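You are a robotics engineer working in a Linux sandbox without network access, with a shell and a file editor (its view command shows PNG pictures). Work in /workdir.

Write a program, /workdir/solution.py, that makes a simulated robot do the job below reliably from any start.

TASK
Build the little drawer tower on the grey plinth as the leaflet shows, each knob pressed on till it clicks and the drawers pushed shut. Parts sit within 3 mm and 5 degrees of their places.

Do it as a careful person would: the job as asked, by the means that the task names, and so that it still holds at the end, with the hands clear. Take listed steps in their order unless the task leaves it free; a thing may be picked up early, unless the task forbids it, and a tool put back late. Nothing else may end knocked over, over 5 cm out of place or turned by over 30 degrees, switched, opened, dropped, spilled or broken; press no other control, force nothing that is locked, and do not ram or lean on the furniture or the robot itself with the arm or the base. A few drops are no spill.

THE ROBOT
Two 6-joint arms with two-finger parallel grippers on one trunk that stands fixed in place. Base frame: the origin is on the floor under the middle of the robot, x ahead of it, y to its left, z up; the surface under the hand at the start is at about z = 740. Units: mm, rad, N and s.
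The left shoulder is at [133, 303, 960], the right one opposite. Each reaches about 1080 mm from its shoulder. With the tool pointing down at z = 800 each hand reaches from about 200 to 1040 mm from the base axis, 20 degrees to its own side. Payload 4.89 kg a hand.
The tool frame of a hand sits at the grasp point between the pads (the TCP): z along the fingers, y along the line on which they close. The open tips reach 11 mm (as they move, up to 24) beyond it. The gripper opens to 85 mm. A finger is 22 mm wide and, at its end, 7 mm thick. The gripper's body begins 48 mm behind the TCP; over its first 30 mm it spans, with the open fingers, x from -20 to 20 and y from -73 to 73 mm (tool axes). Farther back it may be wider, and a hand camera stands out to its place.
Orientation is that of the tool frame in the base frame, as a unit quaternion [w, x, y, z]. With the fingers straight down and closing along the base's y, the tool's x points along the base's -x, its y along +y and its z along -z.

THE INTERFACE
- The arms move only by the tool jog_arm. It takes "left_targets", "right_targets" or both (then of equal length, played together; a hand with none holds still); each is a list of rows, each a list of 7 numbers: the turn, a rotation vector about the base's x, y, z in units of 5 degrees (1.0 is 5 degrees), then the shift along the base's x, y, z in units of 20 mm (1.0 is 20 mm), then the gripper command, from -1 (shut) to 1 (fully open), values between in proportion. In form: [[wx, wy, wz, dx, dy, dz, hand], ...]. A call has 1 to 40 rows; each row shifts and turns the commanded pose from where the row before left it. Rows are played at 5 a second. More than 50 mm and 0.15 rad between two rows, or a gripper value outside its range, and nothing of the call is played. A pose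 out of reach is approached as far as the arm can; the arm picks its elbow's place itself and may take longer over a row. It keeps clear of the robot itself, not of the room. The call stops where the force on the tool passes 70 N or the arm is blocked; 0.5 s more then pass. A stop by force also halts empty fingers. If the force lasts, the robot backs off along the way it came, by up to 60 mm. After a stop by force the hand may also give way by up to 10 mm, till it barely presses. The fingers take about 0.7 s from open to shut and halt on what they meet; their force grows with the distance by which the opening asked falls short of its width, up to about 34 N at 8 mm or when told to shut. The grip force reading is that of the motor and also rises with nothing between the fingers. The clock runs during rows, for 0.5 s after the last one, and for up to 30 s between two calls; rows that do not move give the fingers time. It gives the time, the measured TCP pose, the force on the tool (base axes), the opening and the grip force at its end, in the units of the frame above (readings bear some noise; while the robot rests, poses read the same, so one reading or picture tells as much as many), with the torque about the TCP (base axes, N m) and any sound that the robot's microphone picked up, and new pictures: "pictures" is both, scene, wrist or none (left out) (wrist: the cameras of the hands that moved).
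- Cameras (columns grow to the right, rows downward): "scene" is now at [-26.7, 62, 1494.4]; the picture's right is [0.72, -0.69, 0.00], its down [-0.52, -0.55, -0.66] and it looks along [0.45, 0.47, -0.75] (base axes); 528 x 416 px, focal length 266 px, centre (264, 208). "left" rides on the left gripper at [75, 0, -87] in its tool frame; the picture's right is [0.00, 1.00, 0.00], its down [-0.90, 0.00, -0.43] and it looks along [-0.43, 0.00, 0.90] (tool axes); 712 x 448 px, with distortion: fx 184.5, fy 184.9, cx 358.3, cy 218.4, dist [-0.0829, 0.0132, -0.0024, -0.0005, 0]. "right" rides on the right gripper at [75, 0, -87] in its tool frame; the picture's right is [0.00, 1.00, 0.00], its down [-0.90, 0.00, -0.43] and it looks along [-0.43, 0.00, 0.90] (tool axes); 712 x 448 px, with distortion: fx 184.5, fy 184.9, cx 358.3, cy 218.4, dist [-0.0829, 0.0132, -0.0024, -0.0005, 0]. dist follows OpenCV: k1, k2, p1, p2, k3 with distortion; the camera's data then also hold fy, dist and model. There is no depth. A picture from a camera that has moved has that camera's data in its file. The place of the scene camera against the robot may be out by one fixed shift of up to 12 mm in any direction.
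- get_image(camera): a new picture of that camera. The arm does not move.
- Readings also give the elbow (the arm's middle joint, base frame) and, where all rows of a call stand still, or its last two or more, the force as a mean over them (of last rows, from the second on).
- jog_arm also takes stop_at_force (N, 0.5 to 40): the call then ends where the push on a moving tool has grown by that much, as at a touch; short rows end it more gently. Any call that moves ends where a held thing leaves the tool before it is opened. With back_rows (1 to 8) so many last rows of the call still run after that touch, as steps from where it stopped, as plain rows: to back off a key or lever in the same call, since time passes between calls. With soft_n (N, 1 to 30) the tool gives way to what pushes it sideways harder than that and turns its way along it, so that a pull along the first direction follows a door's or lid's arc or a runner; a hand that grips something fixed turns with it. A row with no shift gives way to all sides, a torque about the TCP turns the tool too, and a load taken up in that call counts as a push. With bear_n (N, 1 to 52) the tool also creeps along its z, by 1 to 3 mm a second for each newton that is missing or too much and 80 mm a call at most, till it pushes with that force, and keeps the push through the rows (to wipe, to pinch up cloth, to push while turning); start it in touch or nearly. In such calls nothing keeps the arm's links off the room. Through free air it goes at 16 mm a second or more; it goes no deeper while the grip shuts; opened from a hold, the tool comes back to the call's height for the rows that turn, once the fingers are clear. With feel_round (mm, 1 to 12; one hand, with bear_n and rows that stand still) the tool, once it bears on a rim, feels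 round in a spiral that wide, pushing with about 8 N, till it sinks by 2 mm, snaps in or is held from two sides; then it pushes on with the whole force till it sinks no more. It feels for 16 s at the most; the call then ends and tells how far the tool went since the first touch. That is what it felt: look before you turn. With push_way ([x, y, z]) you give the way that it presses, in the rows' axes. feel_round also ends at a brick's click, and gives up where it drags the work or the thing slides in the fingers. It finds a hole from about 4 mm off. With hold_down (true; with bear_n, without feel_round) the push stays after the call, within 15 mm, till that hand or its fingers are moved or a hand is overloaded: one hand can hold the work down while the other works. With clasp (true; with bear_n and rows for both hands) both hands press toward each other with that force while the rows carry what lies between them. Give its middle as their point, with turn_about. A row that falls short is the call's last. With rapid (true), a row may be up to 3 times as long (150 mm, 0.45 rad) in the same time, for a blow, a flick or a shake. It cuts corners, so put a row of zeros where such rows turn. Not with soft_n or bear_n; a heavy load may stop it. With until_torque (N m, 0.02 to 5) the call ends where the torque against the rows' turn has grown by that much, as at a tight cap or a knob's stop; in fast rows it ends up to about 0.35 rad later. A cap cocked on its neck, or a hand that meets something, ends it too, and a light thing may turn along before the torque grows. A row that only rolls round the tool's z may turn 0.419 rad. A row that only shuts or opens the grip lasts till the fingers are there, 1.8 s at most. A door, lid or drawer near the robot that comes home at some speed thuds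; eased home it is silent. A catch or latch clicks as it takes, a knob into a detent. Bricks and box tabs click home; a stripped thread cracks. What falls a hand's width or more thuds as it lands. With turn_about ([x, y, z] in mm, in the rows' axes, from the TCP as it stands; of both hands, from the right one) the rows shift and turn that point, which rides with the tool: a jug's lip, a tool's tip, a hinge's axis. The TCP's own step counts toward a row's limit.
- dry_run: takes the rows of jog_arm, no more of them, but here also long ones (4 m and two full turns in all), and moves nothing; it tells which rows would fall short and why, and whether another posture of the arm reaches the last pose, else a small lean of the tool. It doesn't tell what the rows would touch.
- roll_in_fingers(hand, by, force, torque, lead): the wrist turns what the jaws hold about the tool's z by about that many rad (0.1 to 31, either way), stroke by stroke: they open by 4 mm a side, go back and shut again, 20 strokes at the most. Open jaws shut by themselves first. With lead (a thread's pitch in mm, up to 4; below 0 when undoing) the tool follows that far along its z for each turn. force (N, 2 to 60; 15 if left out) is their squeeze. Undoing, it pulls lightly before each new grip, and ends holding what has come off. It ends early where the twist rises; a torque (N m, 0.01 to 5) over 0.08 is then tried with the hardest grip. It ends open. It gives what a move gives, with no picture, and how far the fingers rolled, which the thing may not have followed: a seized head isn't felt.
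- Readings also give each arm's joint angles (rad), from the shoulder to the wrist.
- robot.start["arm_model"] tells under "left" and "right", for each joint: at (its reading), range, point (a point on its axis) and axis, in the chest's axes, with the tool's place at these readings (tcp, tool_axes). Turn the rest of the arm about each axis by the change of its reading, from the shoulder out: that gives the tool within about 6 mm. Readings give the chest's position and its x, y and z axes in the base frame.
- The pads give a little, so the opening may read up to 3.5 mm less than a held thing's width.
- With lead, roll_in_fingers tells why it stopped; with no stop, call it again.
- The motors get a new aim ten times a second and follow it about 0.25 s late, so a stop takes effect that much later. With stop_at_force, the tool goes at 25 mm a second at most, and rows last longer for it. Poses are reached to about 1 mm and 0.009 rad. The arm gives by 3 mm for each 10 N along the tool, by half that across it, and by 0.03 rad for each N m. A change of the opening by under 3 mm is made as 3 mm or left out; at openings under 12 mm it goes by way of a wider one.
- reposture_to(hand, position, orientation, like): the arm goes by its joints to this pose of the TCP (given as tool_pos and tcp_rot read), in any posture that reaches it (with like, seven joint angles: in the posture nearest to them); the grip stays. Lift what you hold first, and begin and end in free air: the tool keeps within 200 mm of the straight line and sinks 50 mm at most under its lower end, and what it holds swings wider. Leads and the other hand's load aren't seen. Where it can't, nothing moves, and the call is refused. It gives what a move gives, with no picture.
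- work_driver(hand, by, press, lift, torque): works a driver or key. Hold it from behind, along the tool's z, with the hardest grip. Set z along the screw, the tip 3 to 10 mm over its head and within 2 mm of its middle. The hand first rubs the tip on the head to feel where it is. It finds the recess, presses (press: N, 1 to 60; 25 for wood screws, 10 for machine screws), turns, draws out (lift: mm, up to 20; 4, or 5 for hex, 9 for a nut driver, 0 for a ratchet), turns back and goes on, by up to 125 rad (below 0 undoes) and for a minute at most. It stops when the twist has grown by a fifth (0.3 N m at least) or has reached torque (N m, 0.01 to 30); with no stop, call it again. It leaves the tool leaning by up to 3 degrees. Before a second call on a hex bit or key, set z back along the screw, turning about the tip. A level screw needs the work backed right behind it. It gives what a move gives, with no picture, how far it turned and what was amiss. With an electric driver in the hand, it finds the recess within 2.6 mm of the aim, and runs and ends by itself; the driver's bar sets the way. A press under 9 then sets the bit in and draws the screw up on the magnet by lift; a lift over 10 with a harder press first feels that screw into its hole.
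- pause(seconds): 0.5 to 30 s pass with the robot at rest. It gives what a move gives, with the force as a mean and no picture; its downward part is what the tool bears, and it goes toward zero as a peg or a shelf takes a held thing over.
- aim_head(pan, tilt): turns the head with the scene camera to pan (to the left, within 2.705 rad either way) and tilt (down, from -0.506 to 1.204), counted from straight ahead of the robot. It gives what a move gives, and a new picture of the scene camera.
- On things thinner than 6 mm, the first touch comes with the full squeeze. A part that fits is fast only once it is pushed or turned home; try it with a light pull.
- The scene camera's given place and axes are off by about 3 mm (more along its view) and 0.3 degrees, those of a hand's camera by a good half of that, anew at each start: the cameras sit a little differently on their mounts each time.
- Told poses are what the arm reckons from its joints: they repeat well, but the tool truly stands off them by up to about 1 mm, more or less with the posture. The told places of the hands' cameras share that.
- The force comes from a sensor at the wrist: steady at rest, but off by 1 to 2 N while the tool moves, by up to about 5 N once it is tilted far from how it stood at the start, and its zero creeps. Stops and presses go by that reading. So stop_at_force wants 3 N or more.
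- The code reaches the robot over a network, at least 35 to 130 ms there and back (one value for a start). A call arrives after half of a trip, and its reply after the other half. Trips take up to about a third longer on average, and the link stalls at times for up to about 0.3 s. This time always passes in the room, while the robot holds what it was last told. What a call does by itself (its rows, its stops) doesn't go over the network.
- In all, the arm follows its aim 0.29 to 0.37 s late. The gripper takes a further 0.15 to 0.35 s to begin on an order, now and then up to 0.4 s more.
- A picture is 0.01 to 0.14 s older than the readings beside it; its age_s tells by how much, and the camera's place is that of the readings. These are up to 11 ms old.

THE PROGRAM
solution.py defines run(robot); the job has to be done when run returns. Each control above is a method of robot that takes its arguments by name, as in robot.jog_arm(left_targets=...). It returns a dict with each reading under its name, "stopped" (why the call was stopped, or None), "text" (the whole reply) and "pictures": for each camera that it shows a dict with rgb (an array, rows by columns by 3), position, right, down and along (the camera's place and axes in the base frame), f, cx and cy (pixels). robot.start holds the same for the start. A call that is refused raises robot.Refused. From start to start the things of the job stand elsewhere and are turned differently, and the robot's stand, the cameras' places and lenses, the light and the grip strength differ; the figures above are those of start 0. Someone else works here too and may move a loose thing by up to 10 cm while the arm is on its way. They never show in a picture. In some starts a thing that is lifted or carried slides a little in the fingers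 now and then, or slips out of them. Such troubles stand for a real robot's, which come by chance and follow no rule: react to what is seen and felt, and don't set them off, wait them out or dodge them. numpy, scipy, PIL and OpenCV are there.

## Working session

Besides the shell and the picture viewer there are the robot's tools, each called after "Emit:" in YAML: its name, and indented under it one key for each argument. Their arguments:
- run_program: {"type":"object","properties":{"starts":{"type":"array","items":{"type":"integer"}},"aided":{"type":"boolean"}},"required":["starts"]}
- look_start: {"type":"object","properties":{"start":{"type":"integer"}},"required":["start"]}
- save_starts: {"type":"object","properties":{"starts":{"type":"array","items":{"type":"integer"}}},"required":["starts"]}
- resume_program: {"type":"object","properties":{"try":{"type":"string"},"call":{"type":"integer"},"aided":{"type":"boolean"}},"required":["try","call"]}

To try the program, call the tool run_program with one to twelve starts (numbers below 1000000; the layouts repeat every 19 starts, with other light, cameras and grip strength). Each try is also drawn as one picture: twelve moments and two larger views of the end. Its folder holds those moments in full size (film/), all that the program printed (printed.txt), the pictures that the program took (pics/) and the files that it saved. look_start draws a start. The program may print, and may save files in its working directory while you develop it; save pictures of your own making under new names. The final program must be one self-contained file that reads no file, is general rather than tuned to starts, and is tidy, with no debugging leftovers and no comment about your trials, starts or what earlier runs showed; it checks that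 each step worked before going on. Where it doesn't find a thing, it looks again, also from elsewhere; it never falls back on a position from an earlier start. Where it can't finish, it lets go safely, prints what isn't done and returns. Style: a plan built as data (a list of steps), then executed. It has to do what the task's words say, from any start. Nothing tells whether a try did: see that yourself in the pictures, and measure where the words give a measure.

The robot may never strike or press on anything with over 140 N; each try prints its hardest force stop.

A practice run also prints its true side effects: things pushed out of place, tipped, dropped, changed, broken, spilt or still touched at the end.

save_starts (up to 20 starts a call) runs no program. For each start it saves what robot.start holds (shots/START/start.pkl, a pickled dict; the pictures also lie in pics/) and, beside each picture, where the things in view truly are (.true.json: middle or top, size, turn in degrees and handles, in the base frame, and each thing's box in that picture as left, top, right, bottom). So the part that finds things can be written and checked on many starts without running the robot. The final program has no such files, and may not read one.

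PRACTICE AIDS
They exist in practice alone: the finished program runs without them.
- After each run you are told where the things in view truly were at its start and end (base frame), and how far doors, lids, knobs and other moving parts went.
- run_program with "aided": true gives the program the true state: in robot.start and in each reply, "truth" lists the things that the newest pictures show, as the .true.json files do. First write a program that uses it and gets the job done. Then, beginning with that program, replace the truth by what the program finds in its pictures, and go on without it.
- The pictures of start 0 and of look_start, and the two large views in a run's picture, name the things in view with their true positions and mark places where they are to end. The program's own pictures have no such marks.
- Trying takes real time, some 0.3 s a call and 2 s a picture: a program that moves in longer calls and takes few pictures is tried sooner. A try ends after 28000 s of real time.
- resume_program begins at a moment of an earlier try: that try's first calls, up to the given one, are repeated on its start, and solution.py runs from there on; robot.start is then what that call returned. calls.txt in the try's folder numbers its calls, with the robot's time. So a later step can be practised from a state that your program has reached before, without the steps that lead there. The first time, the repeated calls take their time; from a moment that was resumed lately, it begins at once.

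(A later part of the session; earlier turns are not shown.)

```bash
cd /workdir; cat src/d_vision.py src/e_finding.py
```

```text
# ---------------------------------------------------------------- seeing

Fit = namedtuple('Fit', 'pose support seen spread')   # support: share of the visible edges that the pictures show

SIGHT = 750.0                                         # a camera tells little of what lies further off


def camera_pose(picture):
    return aim(picture['along'], np.array(picture['right']), picture['position'])


class View:
    """A hand camera's picture with its geometry; lens is the camera's pose in the tool's axes."""

    def __init__(self, picture, tool, lens, opening):
        self.picture, self.camera = picture, tool @ lens
        self.eye, self.tool, self.opening = self.camera[:3, 3], tool, opening
        self.focal = np.array([picture['f'], picture.get('fy', picture['f'])])
        self.centre = np.array([picture['cx'], picture['cy']]) - 0.5
        self.distortion = picture.get('dist', [0.0] * 5)
        self.pads, self.load = pads(opening), []

    def rgb(self):
        return np.ascontiguousarray(self.picture['rgb'], np.float32)

    def hsv(self):
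        return cv2.cvtColor(cv2.GaussianBlur(self.rgb, (0, 0), 0.8), cv2.COLOR_RGB2HSV)

    def project(self, points):
        """Pixels of points; those behind the camera land far outside the picture."""
        local = (points - self.eye) @ self.camera[:3, :3]
        depth = np.maximum(local[..., 2], 1e-3 * np.linalg.norm(local, axis=-1) + 1e-6)
        x, y = np.clip(local[..., 0] / depth, -4, 4), np.clip(local[..., 1] / depth, -4, 4)
        k1, k2, p1, p2, k3 = self.distortion
        r2 = x * x + y * y
        scale = 1 + r2 * (k1 + r2 * (k2 + r2 * k3))
        return np.stack([x * scale + 2 * p1 * x * y + p2 * (r2 + 2 * x * x),
                         y * scale + p1 * (r2 + 2 * y * y) + 2 * p2 * x * y], -1) * self.focal + self.centre

    def frames(self, pixels):
        return np.all((pixels > 4) & (pixels < np.array(self.picture['rgb'].shape[1::-1]) - 5), -1)

    def behind_hand(self, points):
        to_tool = inverse(self.tool)
        eye, local = carry(to_tool, self.eye[None])[0], carry(to_tool, points)
        balls = np.array([b for b in hand_balls(self.opening)[1] if b[0] < 40])
        rays, offsets = local - eye, balls[:, :3] - eye
        nearest = unit(rays) @ offsets.T
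        hit = (np.sum(offsets ** 2, -1) - nearest ** 2 < (balls[:, 3] + 1) ** 2) & (nearest > 0)
        hidden = (hit & (nearest < np.linalg.norm(rays, axis=-1)[..., None] + 10)).any(-1)
        return hidden | self.pads.hides(eye, local, 1.2)

    def in_sight(self, points, others):
        clear = self.frames(self.project(points)) & ~self.behind_hand(points)
        for other, where in [*others, *self.load]:
            back = inverse(where)
            clear[clear] = ~other.hides(carry(back, self.eye[None])[0], carry(back, points[clear]), -0.4)
        return clear

    def sample(self, pixels, image=None, method=cv2.INTER_LINEAR):
        image = self.rgb if image is None else image
        grid = pixels.reshape(len(pixels), -1, 2).astype(np.float32)
        values = cv2.remap(image, grid, None, method, borderMode=cv2.BORDER_REPLICATE)
        return values.reshape(pixels.shape[:-1] + image.shape[2:])

    def rays(self, pixels):
        lens = np.array([[self.focal[0], 0, self.centre[0]], [0, self.focal[1], self.centre[1]], [0, 0, 1]])
        flat = cv2.undistortPointsIter(pixels[:, None], lens, np.array(self.distortion, float), None, None,
                                       (cv2.TERM_CRITERIA_COUNT, 25, 0))[:, 0]
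        return unit(np.column_stack([flat, np.ones(len(flat))]) @ self.camera[:3, :3].T)

    def edgels(self):
        """Rays through the picture's edge pixels, and rays one pixel further along each edge."""
        level = 600 * np.log(cv2.GaussianBlur(self.rgb, (0, 0), 0.7) + 35)
        gx, gy = (cv2.Sobel(level, cv2.CV_32F, *order) for order in ((1, 0), (0, 1)))
        rows, columns = np.nonzero(cv2.Canny(gx.astype(np.int16), gy.astype(np.int16), 90, 170, L2gradient=True))
        xx, xy, yy = (cv2.blur(g.sum(-1), (3, 3))[rows, columns] for g in (gx * gx, gx * gy, gy * gy))
        along = heading(np.degrees(0.5 * np.arctan2(2 * xy, xx - yy)) + 90)[:, :2]
        pixels = np.column_stack([columns, rows]).astype(float)
        rays = self.rays(pixels)
        free = ~self.behind_hand(self.eye + 400 * rays)
        return rays[free], self.rays(pixels + along)[free]

    def edgels_on(self, height):
        """Where the edge pixels would lie on a level plane, and their directions there in degrees."""
        rays, further = self.edgels
        near = (height - self.eye[2]) * rays[:, 2] > (height - self.eye[2]) ** 2 / SIGHT
        a, b = (self.eye[:2] + r[near, :2] * (height - self.eye[2]) / r[near, 2:] for r in (rays, further))
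        return a, np.degrees(np.arctan2(*(b - a).T[::-1]))

    def edges(self, shape, T, others):
        """The shape's edge points in the base frame, their directions, which are in sight and which are grooves."""
        points, along, _, shows = shape.seen_from(carry(inverse(T), self.eye[None])[0])
        points, along = carry(T, points), along @ T[:3, :3].T
        if shape is not self.pads:
            shows[shows] = self.in_sight(points[shows], others)
        rows = shows.sum(1) >= 3
        return points[rows], along[rows], shows[rows], shape.groove[rows]


def crowding(pixels):
    """How many edge pieces fall on the same pixels as each piece, itself included."""
    middles, spans = pixels.mean(1), 1.25 * (pixels[:, -1] - pixels[:, 0])
    along, lengths = unit(spans), np.linalg.norm(spans, axis=-1) + 1e-3
    ahead, aside = (axis @ middles.T - np.sum(axis * middles, 1)[:, None] for axis in (along, along[:, ::-1] * (1, -1)))
    shared = np.clip(np.add.outer(lengths, lengths) / 2 - np.abs(ahead), 0, np.minimum.outer(lengths, lengths))
    return np.maximum(np.sum(shared * np.exp(-(aside / 1.2) ** 2) * (along @ along.T) ** 4, 1) / lengths, 1)


def steps_near(view, points, along, shows, groove, pivot, doubt):
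    """For each edge piece: how its pixel moves with the pose, and the steps in the picture that lie near it."""
    pixels = view.project(points)
    rates = np.stack([view.project(points + 0.1 * axis) - pixels for axis in (X, Y, Z)], -1) / 0.1
    tangent = np.einsum('cpij,cpj->cpi', rates, along)
    normal = unit(tangent) @ [[0, -1], [1, 0]]
    gain = np.einsum('cpi,cpij->cpj', normal, rates)
    share = (shows / shows.sum(1, keepdims=True))[..., None]
    motion = np.sum(np.concatenate([gain, np.cross(points - pivot, gain)], -1) * share, 1)
    reach = np.clip(2.5 * np.linalg.norm(motion @ doubt, axis=1) + 2, 3, 16)
    offsets = np.arange(-2 * math.ceil(reach.max()) - 2, 2 * math.ceil(reach.max()) + 3) / 2
    strips = view.sample(pixels[:, :, None] + normal[:, :, None] * offsets[:, None], method=cv2.INTER_CUBIC)
    profile = np.sum(strips * share[..., None], 1)
    slope = np.linalg.norm(profile[:, 2:] - profile[:, :-2], axis=-1)
    before, here, after = slope[:, :-2], slope[:, 1:-1], slope[:, 2:]
    places = offsets[2:-2] + 0.25 * (before - after) / np.minimum(before - 2 * here + after, -1e-6)
    contrast = here / (np.linalg.norm(profile[:, 2:-2], axis=-1) + 60)
    strength = contrast ** 2 / (contrast ** 2 + 0.025 ** 2) * (0.7 + 0.3 * np.minimum(contrast / 0.15, 1))
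    strength *= (here > before) & (here >= after) & (np.abs(offsets[2:-2]) <= reach[:, None])
    best = np.argsort(-strength, 1)[:, :6]
    length = np.linalg.norm(pixels[:, -1] - pixels[:, 0], axis=-1) * shows.mean(1)
    return (motion, np.take_along_axis(places, best, 1), np.take_along_axis(strength, best, 1),
            np.minimum(length / 8, 1) * np.where(groove, 0.5, 1) / crowding(pixels))


def fit(shape, guess, views, mm, degrees, others=(), axes=np.eye(3), rounds=3, centre=None):
    """The pose near the guess at which the shape's edges meet those in the views; others may hide some of them.

    mm and degrees tell how far off the guess may be along and about each of the axes, which meet in the centre.
    """
    doubt = np.kron(np.eye(2), axes) * np.concatenate([np.broadcast_to(mm, 3), np.radians(np.broadcast_to(degrees, 3))])
    centre = centre_of(shape, guess) if centre is None else centre
    state, T, wide = np.zeros(6), guess, True
    for _ in range(rounds):
        pivot = centre + doubt[:3] @ state
        sights = [(view, *view.edges(shape, T, others)) for view in views]
        found = [steps_near(*sight, pivot, doubt * (1 if wide else 0.15)) for sight in sights if len(sight[1])]
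        if not found:
            return Fit(guess, 0.0, 0.0, np.full(3, np.inf))
        motion, places, strength, weight = map(np.concatenate, zip(*found))
        motion = motion @ doubt
        trials = state + np.random.default_rng(0).normal(size=(60 if wide else 1, 6)) * wide
        trials[0] = state
        for blur in (2.5, 2.0, 1.5, 1.1, 0.8, 0.6, 0.5) if wide else (0.8, 0.6, 0.5, 0.45):
            misses = places - ((trials - state) @ motion.T)[..., None]
            pull = strength * np.exp(-0.5 * (misses / blur) ** 2)
            pull *= weight[:, None] / (pull.sum(-1, keepdims=True) + 0.25) / blur ** 2
            stiffness = np.einsum('tc,ci,cj->tij', pull.sum(-1), motion, motion, optimize=True) + np.eye(6)
            force = np.sum(pull * misses, -1) @ motion - trials
            trials = trials + np.linalg.solve(stiffness, force[..., None])[..., 0]
        misses = places - ((trials - state) @ motion.T)[..., None]
        matched = np.max(strength * np.exp(-0.5 * (misses / 0.6) ** 2), -1) @ weight
        best = np.argmax(matched - 0.25 * np.sum(trials ** 2, 1))
        wide = wide and np.abs(motion @ (trials[best] - state)).max() > 5
        state = trials[best]
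        change = doubt @ state
        T = pose(Rotation.from_rotvec(change[3:]).as_matrix(), centre + change[:3]) @ shift(-centre) @ guess
    spread = np.sqrt(np.diag(doubt @ np.linalg.inv(stiffness[best]) @ doubt.T))[:3]
    return Fit(T, matched[best] / weight.sum(), weight.sum(), spread)


def judge(shape, T, views, others):
    """Support and amount of the edges seen at a pose, allowing each view its own small error."""
    fits = [fit(shape, T, [view], 0.8, 0.3, others, rounds=1) for view in views]
    seen = sum(f.seen for f in fits)
    return sum(f.support * f.seen for f in fits) / max(seen, 1e-6), seen


def colourful(hsv):
    """How much each colour looks like that of a drawer, under warm or cold light. Glare may be any colour."""
    hue, saturation, brightness = np.moveaxis(hsv, -1, 0)
    within = np.maximum(36 - angle_between(hue, 168), 70 - angle_between(hue, 312))
    coloured = np.clip(within / 8, 0, 1) * np.clip((saturation - 0.1) / 0.1, 0, 1)
    return np.maximum(coloured, 0.5 * (brightness * (1 - saturation) > 220))


def grey(hsv):
    """How much each colour looks grey or white under the room's light."""
    return np.clip((0.36 - hsv[..., 1]) / 0.1, 0, 1)


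def colours_on(shape, T, views, others):
    """Hue, saturation and brightness at spots all over what shows of the shape."""
    inner = shape.middle + 0.8 * shape.half * grid(*[np.linspace(-1, 1, 5)] * 3)
    colours = [np.zeros((0, 3))]
    for view in views:
        spots = carry(T, inner[shape.hides(carry(inverse(T), view.eye[None])[0], inner, 2.0)])
        spots = spots[view.in_sight(spots, others)]
        if len(spots):
            colours.append(view.sample(view.project(spots), view.hsv, cv2.INTER_NEAREST))
    return np.vstack(colours)


def coverage(shape, T, views, likeness, others):
    """How much of what shows of the shape has the right colour."""
    return np.mean([0.5, *likeness(colours_on(shape, T, views, others))])


def landmarks(shape, rest):
    """Points on the edges that show from above, their directions (NaN if steep), and points within the outline."""
    points, along, out, shows = shape.seen_from(carry(inverse(rest), 5000 * Z[None])[0])
    points, along, out = carry(rest, points[:, 2]), along[:, 2] @ rest[:3, :3].T, out[:, 2] @ rest[:3, :3].T
    keep = shows[:, 2] & ~shape.groove & (out[:, 2] > (-0.3 if shape in (KNOB, LEAFLET) else 0.3))
    if shape is LEAFLET:
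        keep &= points[:, 2] < 125
    points, along = points[keep], along[keep]
    angles = np.where(np.abs(along[:, 2]) > 0.45, np.nan, np.degrees(np.arctan2(along[:, 1], along[:, 0])))
    return points, angles, 0.7 * points[::3] + 0.3 * (points.max(0) + points.min(0)) / 2


def likely_places(shape, lies, likeness, views, centre, radius, count, things=()):
    """Poses around a centre at which the shape's upper edges and colour show in the views, best first.

    lies: pairs of a pose in which the shape may rest around the origin, and the headings at which to try it.
    things: shapes with their poses, where it cannot be.
    """
    cell = float(np.clip(shape.half.max() / 18, 1.5, 5))
    border, size = int(np.linalg.norm(shape.half + np.abs(shape.middle) * (1, 1, 0)) / cell) + 4, int(2 * radius / cell)
    corner = centre[:2] - radius - border * cell
    spots = corner + cell * np.moveaxis(np.indices((size + 2 * border,) * 2), 0, -1)

    @functools.cache
    def evidence(level):
        """On a level plane: twelve maps of edges by direction, one of any edges, and one of the colour."""
        height = DESK_HEIGHT + TRAY_FLOOR / 2 + cell * level
        votes, watchers = np.zeros((14,) + spots.shape[:2], np.float32), np.float32(0.3)
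        plane = np.dstack([spots, np.full(spots.shape[:2], height)])
        for view in views:
            pixels, distance = view.project(plane), np.linalg.norm(plane - view.eye, axis=-1)
            free = cv2.resize(np.float32(~view.behind_hand(plane[::4, ::4])), distance.shape[::-1])
            weight = view.frames(pixels) * (distance < SIGHT) * free * np.float32(np.minimum(300 / distance, 1) ** 2)
            edgels, directions = view.edgels_on(height)
            index = np.round((edgels - corner) / cell).astype(int)
            within = np.all((index >= 0) & (index < len(spots)), 1)
            marks = np.zeros((13,) + spots.shape[:2], np.float32)
            for nudge in (-8, 8):
                marks[np.round((directions[within] + nudge) / 15).astype(int) % 12, *index[within].T] = 1
            marks[12] = marks.max(0)
            for layer, mark in zip(votes, marks):
                layer += weight * (0.3 * mark + 0.7 * cv2.dilate(mark, np.ones((3, 3), np.uint8)))
            votes[13] += weight * likeness(view.sample(pixels, view.hsv, cv2.INTER_NEAREST))
            watchers = watchers + weight
        return np.uint8(255 * votes / watchers)

    def gather(points, layers, yaw):
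        total = np.zeros((size, size), np.float32)
        for (i, j, k), layer in zip(np.round(carry(turn(Z, yaw), points) / cell).astype(int), layers):
            total += evidence(k)[int(layer), border + i:border + i + size, border + j:border + j + size]
        return total / 255 / len(points)

    places, near = [], int(max(5, 0.3 * shape.half.max() / cell))
    middles, free = spots[border:-border, border:-border], np.ones((size, size), bool)
    for other, where in things:
        local = carry(inverse(where), np.dstack([middles, np.full(free.shape, centre_of(other, where)[2])]))
        free &= np.any(np.abs(local - other.middle) > other.half + 0.7 * shape.half.min(), -1)
    for rest, turns in lies:
        points, angles, inner = landmarks(shape, rest)
        scores = np.array([gather(points, np.nan_to_num(np.round((angles + yaw) / 15) % 12, nan=12), yaw)
                           * (0.2 + gather(inner, [13] * len(inner), yaw)) * free for yaw in turns])
        for _ in range(count // len(lies) + 2):
            k, i, j = np.unravel_index(scores.argmax(), scores.shape)
            place = shift([*spots[i + border, j + border], DESK_HEIGHT + TRAY_FLOOR / 2])
            places.append((scores[k, i, j], place @ turn(Z, turns[k]) @ rest))
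            similar = angle_between(turns, turns[k]) < 25
            scores[similar, max(i - near, 0):i + near + 1, max(j - near, 0):j + near + 1] = 0
    return [T for score, T in sorted(places, key=first, reverse=True) if score > 0]


# ---------------------------------------------------------------- finding the things

Kind = namedtuple('Kind', 'shape likeness period doubtful rests lookalikes')


def resting(shape, R):
    """The shape turned like this and set on the origin."""
    corners = carry(R, np.vstack([carry(s.pose, grid(*np.outer(s.half, (-1, 1)))) for s in shape.solids]))
    return shift(-np.append(carry(R, shape.middle[None])[0, :2], corners[:, 2].min())) @ R


def kind(shape, likeness, period, doubtful, rests=(np.eye(4),), lookalikes=()):
    """period: the turn about its z after which it is the same; rests: how it can lie, the usual way first."""
    return Kind(shape, likeness, period, doubtful, [resting(shape, R) for R in rests], lookalikes)


BOX_RESTS = [turn(X, 0), turn(X, -90), turn(Y, 90), turn(Y, -90), turn(X, 180)]
KINDS = {
    'frame tray': kind(tray(310, 310), grey, 90, 0.3),
    'drawer tray': kind(tray(220, 270), grey, 180, 0.3),
    'leaflet': kind(LEAFLET, grey, 360, 0.55),
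    'plinth': kind(PLINTH, grey, 180, 0.48, lookalikes=(90,)),
    'frame': kind(FRAME, grey, 360, 0.47, BOX_RESTS, (90, 180, 270)),
    'top': kind(TOP, grey, 180, 0.45, BOX_RESTS[::4], (90,)),
    'knob': kind(KNOB, grey, 0, 0.45, [turn(X, 0), turn(X, 90), turn(X, 180)]),
    'drawer': kind(DRAWER, colourful, 360, 0.48, [BOX_RESTS[1], BOX_RESTS[0], *BOX_RESTS[2:]]),
}
HUES = {'pink drawer': 348, 'teal drawer': 167, 'purple drawer': 288}


@functools.cache
def kind_of(name):
    return next(sort for word, sort in KINDS.items() if word in name)


def shape_of(name):
    return kind_of(name).shape


def neighbours(shape, T, things):
    """Those of the things (shape, pose) that stand near enough to hide some of this one."""
    reach = shape.half.max() + 120
    return [(other, where) for other, where in things if other.half.max() < 100 or other is LEAFLET
            if np.linalg.norm(centre_of(other, where) - centre_of(shape, T)) < other.half.max() + reach]


def overlap(shape, T, other, where):
    """Whether two things would be in one another; what lies on a tray is not."""
    if other.half[2] < 6 < shape.half[2] and shape is not PLINTH or shape.half[2] < 6 < other.half[2]:
        return False
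    inner = shape.middle + 0.7 * shape.half * (np.indices((5, 5, 5)).reshape(3, -1).T / 2 - 1)
    local = carry(inverse(where) @ T, inner)
    return np.any(local[:, 2] < 1.7 * (local[:, 1] + 96), where=np.all(np.abs(local[:, :2]) < (210, 96), 1)) \
        if other is LEAFLET else np.all(np.abs(local - other.middle) < other.half, 1).any()


def best_views(shape, T, views, others, count=4):
    """The views that show most of the shape, near ones first."""
    def worth(view):
        points = carry(T, shape.corners)
        return view.in_sight(points, others).sum() / np.linalg.norm(points.mean(0) - view.eye) ** 2
    return sorted(views, key=worth, reverse=True)[:count]


def hollowness(T, views, others):
    """Above zero where the pictures show a drawer open as at this pose: by its inner corners and by uneven shade."""
    votes, mouth = 0.0, grid(range(-43, 44, 8), range(5, 108, 8), [DRAWER_HEIGHT])
    for view in views:
        facing = unit(view.eye - centre_of(DRAWER, T)) @ T[:3, 2]
        points, along, shows, inner = view.edges(DRAWER, T, others)
        spots = mouth[view.in_sight(carry(T, mouth), others)]
        if facing > 0.12 and inner.any():
            _, places, strength, weight = steps_near(view, points[inner], along[inner], shows[inner], True, T[:3, 3],
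                                                     np.zeros((6, 6)))
            votes += min(facing, 0.4) * (np.max(strength * np.exp(-0.5 * (places / 1.2) ** 2), -1) - 0.48) @ weight
        if facing > 0.12 and len(spots) > len(mouth) / 4:
            shade = np.log(view.sample(view.project(carry(T, spots)), view.hsv)[:, 2] + 8)
            uneven = np.abs(shade - spots @ np.linalg.lstsq(spots, shade, rcond=None)[0]).mean()
            votes += 0.3 * len(spots) / len(mouth) * math.log(np.clip(uneven / 0.075, 0.5, 2))
    return votes


def inspect(sort, guess, views, things, lean=1.5):
    """Fits a thing near a rough guess that may lean by so many degrees. Returns a score up to 1, and the pose."""
    shape = sort.shape
    others = neighbours(shape, guess, things)
    views = best_views(shape, guess, views, others)
    loose = np.clip(shape.half.max() / 12, 2.5, 8)
    rise = max(2.5, shape.half.max() * math.radians(lean))
    T = fit(shape, guess, views, (loose, loose, rise), (lean, lean, max(lean, 3)), others, rounds=3 + (lean > 2)).pose
    support, seen = judge(shape, T, views, others)
    enough = min(shape.half.max() / 3, 15)
    return support * seen / (seen + enough) * min(1.0, coverage(shape, T, views, sort.likeness, others) / 0.8), T


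def right_way_round(sort, T, views, things):
    """The pose, or that of its lookalikes which the pictures bear out best."""
    shape = sort.shape
    if shape is DRAWER:
        flipped = T @ shift(shape.middle) @ turn(Y, 180) @ shift(-shape.middle)
        return max(T, flipped, key=lambda each: hollowness(each, views, neighbours(shape, T, things)))
    if not sort.lookalikes or T[2, 2] < 0.9:
        return T
    return max((inspect(sort, T @ turn(Z, angle), views, things) for angle in (0, *sort.lookalikes)), key=first)[1]


def lies_of(sort, mess):
    """How a thing may lie, with the headings to try: as usual (mess 0), on any side (1), or leaning as well (2)."""
    rests = sort.rests[:None if mess else 1]
    if mess > 1 and sort.shape is not KNOB:
        rests = rests + [resting(sort.shape, turn(axis, angle) @ R)
                         for R in rests for axis in (X, Y) for angle in (-30, -15, 15, 30, 45)]
    step = np.clip(330 // sort.shape.half.max(), 3, 30)
    return [(R, np.arange(0, sort.period or 1 if abs(R[2, 2]) > 0.999 else 360, step)) for R in rests]


def by_colour(found, names, views, things):
    """The same finds, the drawers among them named by their hues. The light shifts these, but keeps their order."""
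    drawers, hues = [name for name in found if name in HUES], []
    for name in drawers:
        others = things + [(shape_of(other), T) for other, T in found.items() if other != name]
        colours = colours_on(DRAWER, found[name], views, neighbours(DRAWER, found[name], others))
        hues.append(bearing((colourful(colours) * colours[:, 1]) @ heading(colours[:, 0])))
    best = min(itertools.permutations([name for name in names if name in HUES], len(drawers)),
               key=lambda order: sum(angle_between(hue, HUES[name]) ** 2 for hue, name in zip(hues, order)))
    if drawers: log('   hues', best, np.round(hues))  #DBG
    return {dict(zip(drawers, best)).get(name, name): T for name, T in found.items()}


def candidates(sort, count, views, centre, radius, things, mess):
    """Rough poses at which a kind of thing may lie, clear of the known things."""
    solid = [(shape, T) for shape, T in things if 6 < shape.half[2] < 100 and sort.shape.half[2] > 6]
    guesses = likely_places(sort.shape, lies_of(sort, mess), sort.likeness, views, centre, radius, 2 * count, solid)
    return [T for T in guesses if not any(overlap(sort.shape, T, *thing) for thing in things)][:count]


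def recognise(names, views, centre, radius, things, mess=0, hints=(), lenience=0.0):
    """Poses of the named things around a centre, among known things (shape, pose). Those not seen are left out.

    hints are pairs of a name and a pose that is worth trying for it. The usual way to lie is preferred.
    """
    offers = []
    for sort in KINDS.values():
        number = sum(kind_of(name) is sort for name in names)
        if number:
            guesses = [T for name, T in hints if kind_of(name) is sort]
            for level in {0, mess}:
                guesses += candidates(sort, 6 + 6 * number + 6 * level, views, centre, radius, things, level)
            tried = sorted((inspect(sort, T, views, things) for T in guesses), key=first, reverse=True)
            if mess:
                tried += [inspect(sort, T, views, things, 7) for _, T in tried[:4 * mess + 2 * number]]
            usual = sort.rests[0][2, :3]
            offers += [(score, T, sort, score + 0.05 * (T[2, :3] @ usual > 0.9)) for score, T in tried]
    found = {}
    for score, T, sort, _ in sorted(offers, key=lambda offer: -offer[3]):
        free = [name for name in names if kind_of(name) is sort and name not in found]
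        rivals = [thing for thing in things if thing[0] is sort.shape] + [(shape_of(n), at) for n, at in found.items()]
        if free and score + lenience > sort.doubtful and not any(overlap(sort.shape, T, *each) for each in rivals):
            found[free[0]] = T
            log('   found', free[0], round(score, 2), centre_of(sort.shape, T).round(), T[2, :3].round(2))  #DBG
    found = by_colour(found, names, views, things)
    return {name: right_way_round(kind_of(name), T, views,
                                  things + [(shape_of(n), at) for n, at in found.items() if n != name])
            for name, T in found.items()}


def find_tower(stack, guess, views, things):
    """The pose of what has been built, up to a hand's width from the guess; the guess itself if nothing shows."""
    sort = Kind(stack, lambda hsv: np.ones_like(hsv[..., 0]), 360, 0.36, [], (90,) * (len(stack.parts) == 1))
    score, T = inspect(sort, guess, views, things)
    lies = [(np.eye(4), bearing(guess[:3, 0]) + np.arange(-45, 46, 5))]
    guesses = likely_places(stack, lies, sort.likeness, views, guess[:3, 3], 130, 6)
    better, elsewhere = max((inspect(sort, each, views, things) for each in guesses), key=first, default=(0, T))
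    log('   find tower', round(score, 2), round(better, 2), show(inverse(guess) @ T), show(inverse(guess) @ elsewhere))  #DBG
    if better > max(score, sort.doubtful) + 0.05:
        return right_way_round(sort, elsewhere, views, things)
    return T if score > sort.doubtful else guess
```

```bash
cd /workdir; cat src/f_room.py src/h_arm.py
```

```text
# ---------------------------------------------------------------- room to move

LOWEST = np.array([-2.2, -0.55, 0.2, -1.05, 0.55, -3.0])          # joint angles that keep the arm off itself
HIGHEST = np.array([2.2, 1.5, 2.72, 4.6, 2.5, 3.0])
LEVERS = np.array([650.0, 650.0, 500.0, 300.0, 270.0, 130.0])     # about how far a joint moves the hand for each rad
TUCKED = np.array([-0.25, 1.8, 1.55, 1.57])                       # the middle joints of an arm that is drawn in
LINKS = [(0, 1, 62, 3), (1, 2, 70, 2), (2, 3, 50, 7), (3, 4, 58, 3), (4, 5, 58, 3)]     # corners, radius, balls
AMPLE, SAFE = 40.0, 14.0                                          # room that counts as plenty; room kept on the way


def capsule(a, b, radius):
    length = np.linalg.norm(b - a)
    return Solid(aim(b - a + 1e-6, np.array([0.6, 0.5, 0.4]), (a + b) / 2), radius + length / 2 * Z, radius)


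def arm_solids(side, q, opening):
    T, corners = posture(side, q)
    hand = [capsule(*carry(T, np.array(ends, float)), radius) for ends, radius in (
        ([(0, 0, -HAND), (0, 0, -100)], 45), ([(-40, 0, -100), (78, 0, -100)], 30), ([(0, -45, -65), (0, 45, -65)], 28),
        *(([(0, s * (opening / 2 + 15), -35), (0, s * (opening / 2 + 4), 12)], 18) for s in (-1, 1)))]
    return hand + [capsule(corners[i], corners[j], radius + 10) for i, j, radius, _ in LINKS]


@functools.cache
def walls_of(shape):
    """The shape as plain solids."""
    if not shape.hollow:
        return shape.solids
    outer, inner = ([s.pose[:3, 3] - s.half, s.pose[:3, 3] + s.half] for s in (shape.solids[0], shape.hollow))
    walls = [block(*[(outer[end][k], inner[end][k]) if k == axis else (outer[0][k], outer[1][k]) for k in range(3)])
             for axis in range(3) for end in (0, 1) if abs(outer[end][axis] - inner[end][axis]) > 0.5]
    return walls + shape.solids[1:]


@functools.cache
def skin(shape):
    """Points all over the box around the shape, closer together on its edges than on its faces."""
    faces, edges = (grid(*(np.linspace(-1, 1, 2 + int(2 * h / step)) for h in shape.half)) for step in (25, 11))
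    points = [faces[np.sum(np.abs(faces) == 1, 1) == 1], edges[np.sum(np.abs(edges) == 1, 1) > 1]]
    return shape.middle + shape.half * np.vstack(points)


class Obstacles:
    def __init__(self, solids):
        poses, half, self.rounding = (np.array(column, np.float32) for column in zip(*solids))
        self.axes, self.centres = poses[:, :3, :3], poses[:, :3, 3]
        self.span = np.einsum('mij,mj->mi', np.abs(self.axes), half)
        self.core = np.maximum(half - self.rounding[:, None], 0)

    def gaps(self, points, radii=0.0):
        """The room between each ball and the nearest obstacle, at most AMPLE."""
        if points.size > 30000 and len(points) > 1:
            return np.concatenate([self.gaps(half, radii) for half in np.array_split(points, 2)])
        flat = points.reshape(-1, 3).astype(np.float32)
        radii = np.broadcast_to(np.float32(radii), points.shape[:-1]).ravel()
        i, j = np.nonzero(flat[:, 2, None] - radii[:, None] < self.centres[:, 2] + self.span[:, 2] + AMPLE)
        for k in range(3):
            near = np.abs(flat[i, k] - self.centres[j, k]) < self.span[j, k] + radii[i] + AMPLE
            i, j = i[near], j[near]
        beyond = np.abs(np.einsum('ni,nij->nj', flat[i] - self.centres[j], self.axes[j])) - self.core[j]
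        distance = np.linalg.norm(np.maximum(beyond, 0), axis=1) + np.minimum(beyond.max(1), 0)
        gaps = np.full(len(flat), AMPLE, np.float32)
        np.minimum.at(gaps, i, distance - self.rounding[j] - radii[i])
        return gaps.reshape(points.shape[:-1])


def ease(side, q):
    """How far postures are from the joints' limits and from touching the arm itself, roughly in rad."""
    T, corners = posture(side, np.nan_to_num(q))
    hand = carry(T, np.array([(0, 0, 0), (0, 0, -100), LENS]))

    def distance(a, b):
        a, along = a[..., None, :], (b - a)[..., None, :]
        s = np.clip(np.sum((hand - a) * along, -1) / np.sum(along ** 2, -1), 0, 1)
        return np.linalg.norm(hand - a - s[..., None] * along, axis=-1)

    base = MOUNT * MIRROR[side]
    own = np.concatenate([distance(corners[..., 0, :], corners[..., 1, :]) - (220, 160, 160),
                          distance(base - 250 * Z, base + 60 * Z) - (260, 200, 200),
                          distance(corners[..., 2, :], corners[..., 3, :]) - (150, 135, 120)], -1)
    limits = np.concatenate([q - LOWEST, HIGHEST - q, 3.3 - q[..., 1:2] - q[..., 2:3], own / 100], -1)
    return np.nan_to_num(limits.min(-1), nan=-1.0)


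def room(side, q, opening, obstacles):
    """The room around each ball of the fingers, and around each of the rest of the hand and the arm."""
    T, corners = posture(side, q)
    fingers, rest = hand_balls(opening)
    arm = [corners[..., i, :] * (1 - s) + corners[..., j, :] * s
           for i, j, _, count in LINKS for s in np.arange(1, count + 1) / count]
    points = np.concatenate([carry(T, fingers[:, :3]), carry(T, rest[:, :3]), np.stack(arm, -2)], -2)
    radii = np.concatenate([fingers[:, 3], rest[:, 3] + 1, [r + 10 for *_, r, count in LINKS for _ in range(count)]])
    gaps = obstacles.gaps(points, radii)
    return gaps[..., :len(fingers)], gaps[..., len(fingers):]


def strain(side, paths, opening, obstacles):
    """A cost for each short path of tool poses: low with room and easy joints, infinite where it cannot be gone."""
    q = joints_for(side, paths)
    slack = ease(side, q).min(-1)
    good = (slack > 0) & (np.abs(np.diff(q, axis=-2)).max((-1, -2), initial=0) < 1.2)
    cost = np.full(good.shape, np.inf)
    if good.any():
        fingers, rest = (gaps.min(1) for gaps in room(side, q[good], opening, obstacles))
        tight = 0.5 * np.sum(np.exp(-np.abs(rest) / 7) - math.exp(-AMPLE / 7), 1) + 2 * np.exp(-fingers.min(1) / 3)
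        cost[good] = np.where((fingers.min(1) > -1) & (rest.min(1) > 0), tight + 2 * np.exp(-slack[good] / 0.1), np.inf)
    return cost


def route(side, start, end, opening, obstacles, load=None):
    """Postures to pass between two postures, or None. load: points of what the hand holds, in the tool's axes."""
    def gaps(q):
        held = [] if load is None else [obstacles.gaps(carry(posture(side, q)[0], load))]
        return np.hstack([*room(side, q, opening, obstacles), *held])

    def length(a, b):
        return np.linalg.norm((a - b) * LEVERS, axis=-1)

    ends = np.array([start, end])
    given, slack = gaps(ends), min(ease(side, ends).min(), 0.02) - 0.02
    given = (np.minimum(given, given.min(1, keepdims=True) + 16) + given.min(1, keepdims=True)) / 2

    def free(q):
        """Near its ends the way need not have more room than they give."""
        needed = np.minimum(np.min(given - 1.5 + 0.08 * length(q[:, None], ends)[..., None], 1), SAFE)
        return np.all(gaps(q) >= needed, 1) & (ease(side, q) >= slack)

    def passable(a, b):
        return free(np.linspace(a, b, 3 + int(length(a, b) / 22))).all()

    def cut_short(path):
        if len(path) < 3:
            return path
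        far = next(k for k in range(len(path) - 1, 0, -1) if k == 1 or passable(path[0], path[k]))
        return path[:1] + cut_short(path[far:])

    if passable(start, end):
        return [start, end]
    for count, spread, stride in ((80, 60.0, np.inf), (400, 160.0, 400.0)):      # long strides are seldom free
        share = np.clip(CHANCE.uniform(-0.4, 1.4, (count, 1)), 0, 1)
        q = start + share * (end - start) + CHANCE.normal(size=(count, 6)) * spread * CHANCE.random((count, 1)) / LEVERS
        raised = joints_for(side, shift(CHANCE.uniform(0, 150 + spread, (count, 1)) * Z) @ posture(side, q)[0])
        q[:, 1:5] += np.minimum(CHANCE.uniform(0, 1.4, (count, 1)), 1) * (TUCKED - q[:, 1:5])
        q = np.vstack([raised[np.isfinite(raised).all(1)], q[::3]])
        nodes = np.vstack([ends, q[free(q)]])
        lengths, known = length(nodes[:, None], nodes), set()
        lengths += 80 + lengths ** 2 / stride
        for _ in range(count * 3):
            before = dijkstra(lengths, indices=1, return_predecessors=True)[1]
            path = [0]
            while path[-1] not in (1, -9999):
                path.append(before[path[-1]])
            if path[-1] != 1:
                break
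            for i, j in set(zip(path, path[1:])) - known:
                if not passable(nodes[i], nodes[j]):
                    lengths[i, j] = lengths[j, i] = np.inf
                    break
                known.add((i, j))
            else:
                return cut_short(list(nodes[path]))
    return None


# ---------------------------------------------------------------- moving an arm

SLIDES = [(0.7, 0.2, 0.1, 3), (4, 5, 0.1, 4), (2, 3, 5, 6), (9, 14, 0.1, 6)]     # mm, swing and sag in degrees, rounds


class Setback(Exception):
    """Something did not go as it should."""


class Arm:
    """One arm with its gripper and camera. `pose` is as measured; `target` is where the last row aimed."""

    def __init__(self, robot, side, world, doubts):
        self.robot, self.side, self.world = robot, side, world
        self.doubts = doubts                          # where it notes a part that slips out, or a touch by the hand
        self.part = self.grip = self.taken = None     # the part held; the tool's pose in its axes; the Way of taking it
        self.sure = True                              # whether that grip can be trusted
        self.clicked = False                          # whether a click was heard since this was last cleared
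        self.note(robot.start)
        self.target, self.opening = self.pose, self.width
        self.picture = robot.start['pictures'][side]
        self.lens = inverse(self.pose) @ camera_pose(self.picture)
        view = self.view(self.pose)
        fingers = fit(view.pads, self.pose, [view], 2.5, 0.1, axes=self.pose[:3, :3])
        if fingers.support > 0.5:
            self.lens = inverse(fingers.pose) @ view.camera

    def note(self, reply):
        w, x, y, z = reply[f'{self.side}_tcp_rot']
        self.pose = pose(Rotation.from_quat([x, y, z, w]).as_matrix(), reply[f'{self.side}_tool_pos'])
        self.width = reply[f'{self.side}_gripper_width']
        self.force = np.array(reply[f'{self.side}_contact_force'])
        self.clicked |= bool(re.search('^heard.*(snap|click)', reply.get('text', ''), re.MULTILINE))

    @property
    def joints(self):
        near = joints_for(self.side, shift(np.outer([0, -3, -10], unit(self.target[:3, 3]))) @ self.target)
        return near[np.isfinite(near).all(1).argmax()]

    @property
    def held(self):
        """The pose of the part in the hand."""
        return self.pose @ inverse(self.grip)

    def solids(self):
        solids = arm_solids(self.side, self.joints, self.width)
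        return solids + (moved(walls_of(shape_of(self.part)), self.held) if self.part else [])

    def play(self, poses, **options):
        """Goes through the poses, one in each row. Returns whether the arm went all the way."""
        poses = np.concatenate([self.target[None], poses])
        turns, shifts = twist(poses[:-1], poses[1:])
        hand = np.full(len(turns), min(2 * self.opening / FULL_OPENING - 1, 1))
        rows = np.column_stack([np.degrees(turns) / 5, shifts / 20, hand])
        for some_rows in np.array_split(rows, math.ceil(len(rows) / 40)):
            try:
                reply = self.robot.jog_arm(**{f'{self.side}_targets': some_rows.tolist()}, **options)
            except self.robot.Refused as refusal:
                self.target = self.pose
                raise Setback(f'a move was refused ({refusal})') from None
            self.note(reply)
            if reply['stopped']:
                break
        turn_off, shift_off = twist(poses[-1], self.pose)
        self.target = self.pose
        if not reply['stopped'] and np.linalg.norm(shift_off) < 1.5:      # half of a small miss is the joints' play
            self.target = pose(Rotation.from_rotvec(-turn_off / 2).as_matrix() @ self.pose[:3, :3],
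                               self.pose[:3, 3] - shift_off / 2)
        if self.part and self.width < 0.4 * self.taken.grips.width:
            name, self.part = self.part, None
            self.doubts[name] = self.held
            raise Setback(f'the {name} slipped out of the fingers')
        return not reply['stopped']

    def rest(self, rows, **options):
        return self.play(np.array([self.target] * rows), **options)

    def shut_to(self, opening):
        self.opening = opening
        self.rest(5)

    def go(self, poses):
        """Goes through the poses and makes sure that the hand has come to the last one, without touching anything."""
        way = np.concatenate([self.target[None], poses])
        went = self.play(poses)
        if not went or np.linalg.norm(self.force) > 10:
            self.doubts['hand'] = self.pose
            row = apart(way, self.pose)[0].argmin()
            earlier = np.flatnonzero(apart(way[:row], self.pose)[0] > 30) if row else []
            self.play(between(self.target, way[max(earlier, default=0)])[1:])
            raise Setback(f'the {self.side} hand was stopped on its way')
        if 2 < apart(self.pose, poses[-1])[0] < 25:
            self.play(between(self.target, poses[-1])[[-1, -1]])
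        mm, degrees = apart(self.pose, poses[-1])
        if mm > 4 or degrees > 2:
            raise Setback(f'the {self.side} hand did not arrive')

    def straight(self, *goals, step=25.0):
        legs = [between(a, b, step, 5.0)[1:] for a, b in zip([self.target, *goals], goals)]
        self.go(np.concatenate([rows for leg in legs for rows in (leg, leg[-1:])]))

    def follow(self, postures):
        legs = []
        for a, b in zip(postures, postures[1:]):
            fine = posture(self.side, np.linspace(a, b, 41))[0]
            mm, degrees = apart(fine[:-1], fine[1:])
            leg = posture(self.side, np.linspace(a, b, 2 + int(40 * max(mm.max() / 40, degrees.max() / 7.5))))[0]
            legs += [leg[1:], leg[-1:], leg[-1:]]
        self.go(np.concatenate(legs))

    def feel(self, goal, newtons, step=4.0):
        """Goes straight toward the goal until it is there or meets this much force. Returns the way left."""
        self.play(between(self.target, goal, step)[1:], stop_at_force=newtons)
        return apart(self.pose, goal)[0]

    def grasp(self, name, way, goal):
        """Shuts the fingers on a part, and opens them again unless both the width and a picture bear the grip out."""
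        self.shut_to(0.0)
        off, width = inverse(goal) @ self.pose, way.grips.width
        log('   width', self.width, 'at', show(off))  #DBG
        if max(width - 4, width / 2) < self.width < width + 3:
            grip = way.grip @ shift(off[:3, 3] * (1, 0, 1)) @ turn(Y, math.degrees(twist(np.eye(4), off)[0][1]))
            self.part, self.taken, self.sure = name, way._replace(grip=grip), True
            self.look()
        if not (self.part and self.sure):
            self.part = None
            self.shut_to(way.grips.opening)

    def release(self):
        """Opens the fingers and draws them back."""
        self.part = None
        self.shut_to(self.taken.grips.opening)
        self.straight(self.target @ BACK[0], step=15.0)

    def hold(self):
        """The present grip as the only choice for the planner."""
        return [(self.side, self.taken.grips._replace(poses=self.grip[None], costs=np.zeros(1)))]

    def view(self, tool):
        """The last picture with the geometry that it has when the tool is at this pose."""
        view = View(self.picture, tool, self.lens, self.width)
        view.load = [(shape_of(self.part), tool @ inverse(self.grip))] if self.part else []
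        return view

    def look(self):
        self.picture = self.robot.get_image(camera=self.side)['pictures'][self.side]
        if self.part:
            self.gauge()
        return self.view(self.pose)

    def gauge(self):
        """Measures how the part lies in the fingers: much as it was taken, unless the picture shows that it slid."""
        shape, view = shape_of(self.part), View(self.picture, self.pose, self.lens, self.width)
        guess, pinch = self.pose @ inverse(self.taken.grip), self.pose[:3, 3] + 15 * self.pose[:3, 2]
        axes = aim(self.pose[:3, 1], centre_of(shape, guess) - view.eye)[:3, :3]
        around = neighbours(shape, guess, self.world.things([self.part]))
        shows = 0.05 if shape is KNOB else 1.0        # the picture tells neither a knob's distance nor its lean
        best, *others = (fit(shape, guess, [view], (mm * shows, mm, 0.08), shows * np.array([sag, sag, swing]), around,
                             axes, rounds, pinch) for mm, swing, sag, rounds in SLIDES)
        for found in others:
            slide = np.abs(carry(found.pose, shape.corners) - carry(best.pose, shape.corners)).max()
            if found.support > best.support + (0.05 if slide > 2 else 0.12):
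                log('   SLID', f'{best.support:.2f} {found.support:.2f}', show(inverse(self.pose) @ found.pose @ self.taken.grip))  #DBG
                best, self.taken = found, self.taken._replace(grip=inverse(found.pose) @ self.pose)
        log('   in hand', self.part, f'{best.support:.2f}', [round(float(f.support), 2) for f in others], round(best.seen), 'off', show(self.taken.grip @ inverse(self.pose) @ best.pose), 'w', self.width)  #DBG
        self.grip, self.sure = inverse(best.pose) @ self.pose, self.sure and best.support > 0.4
```

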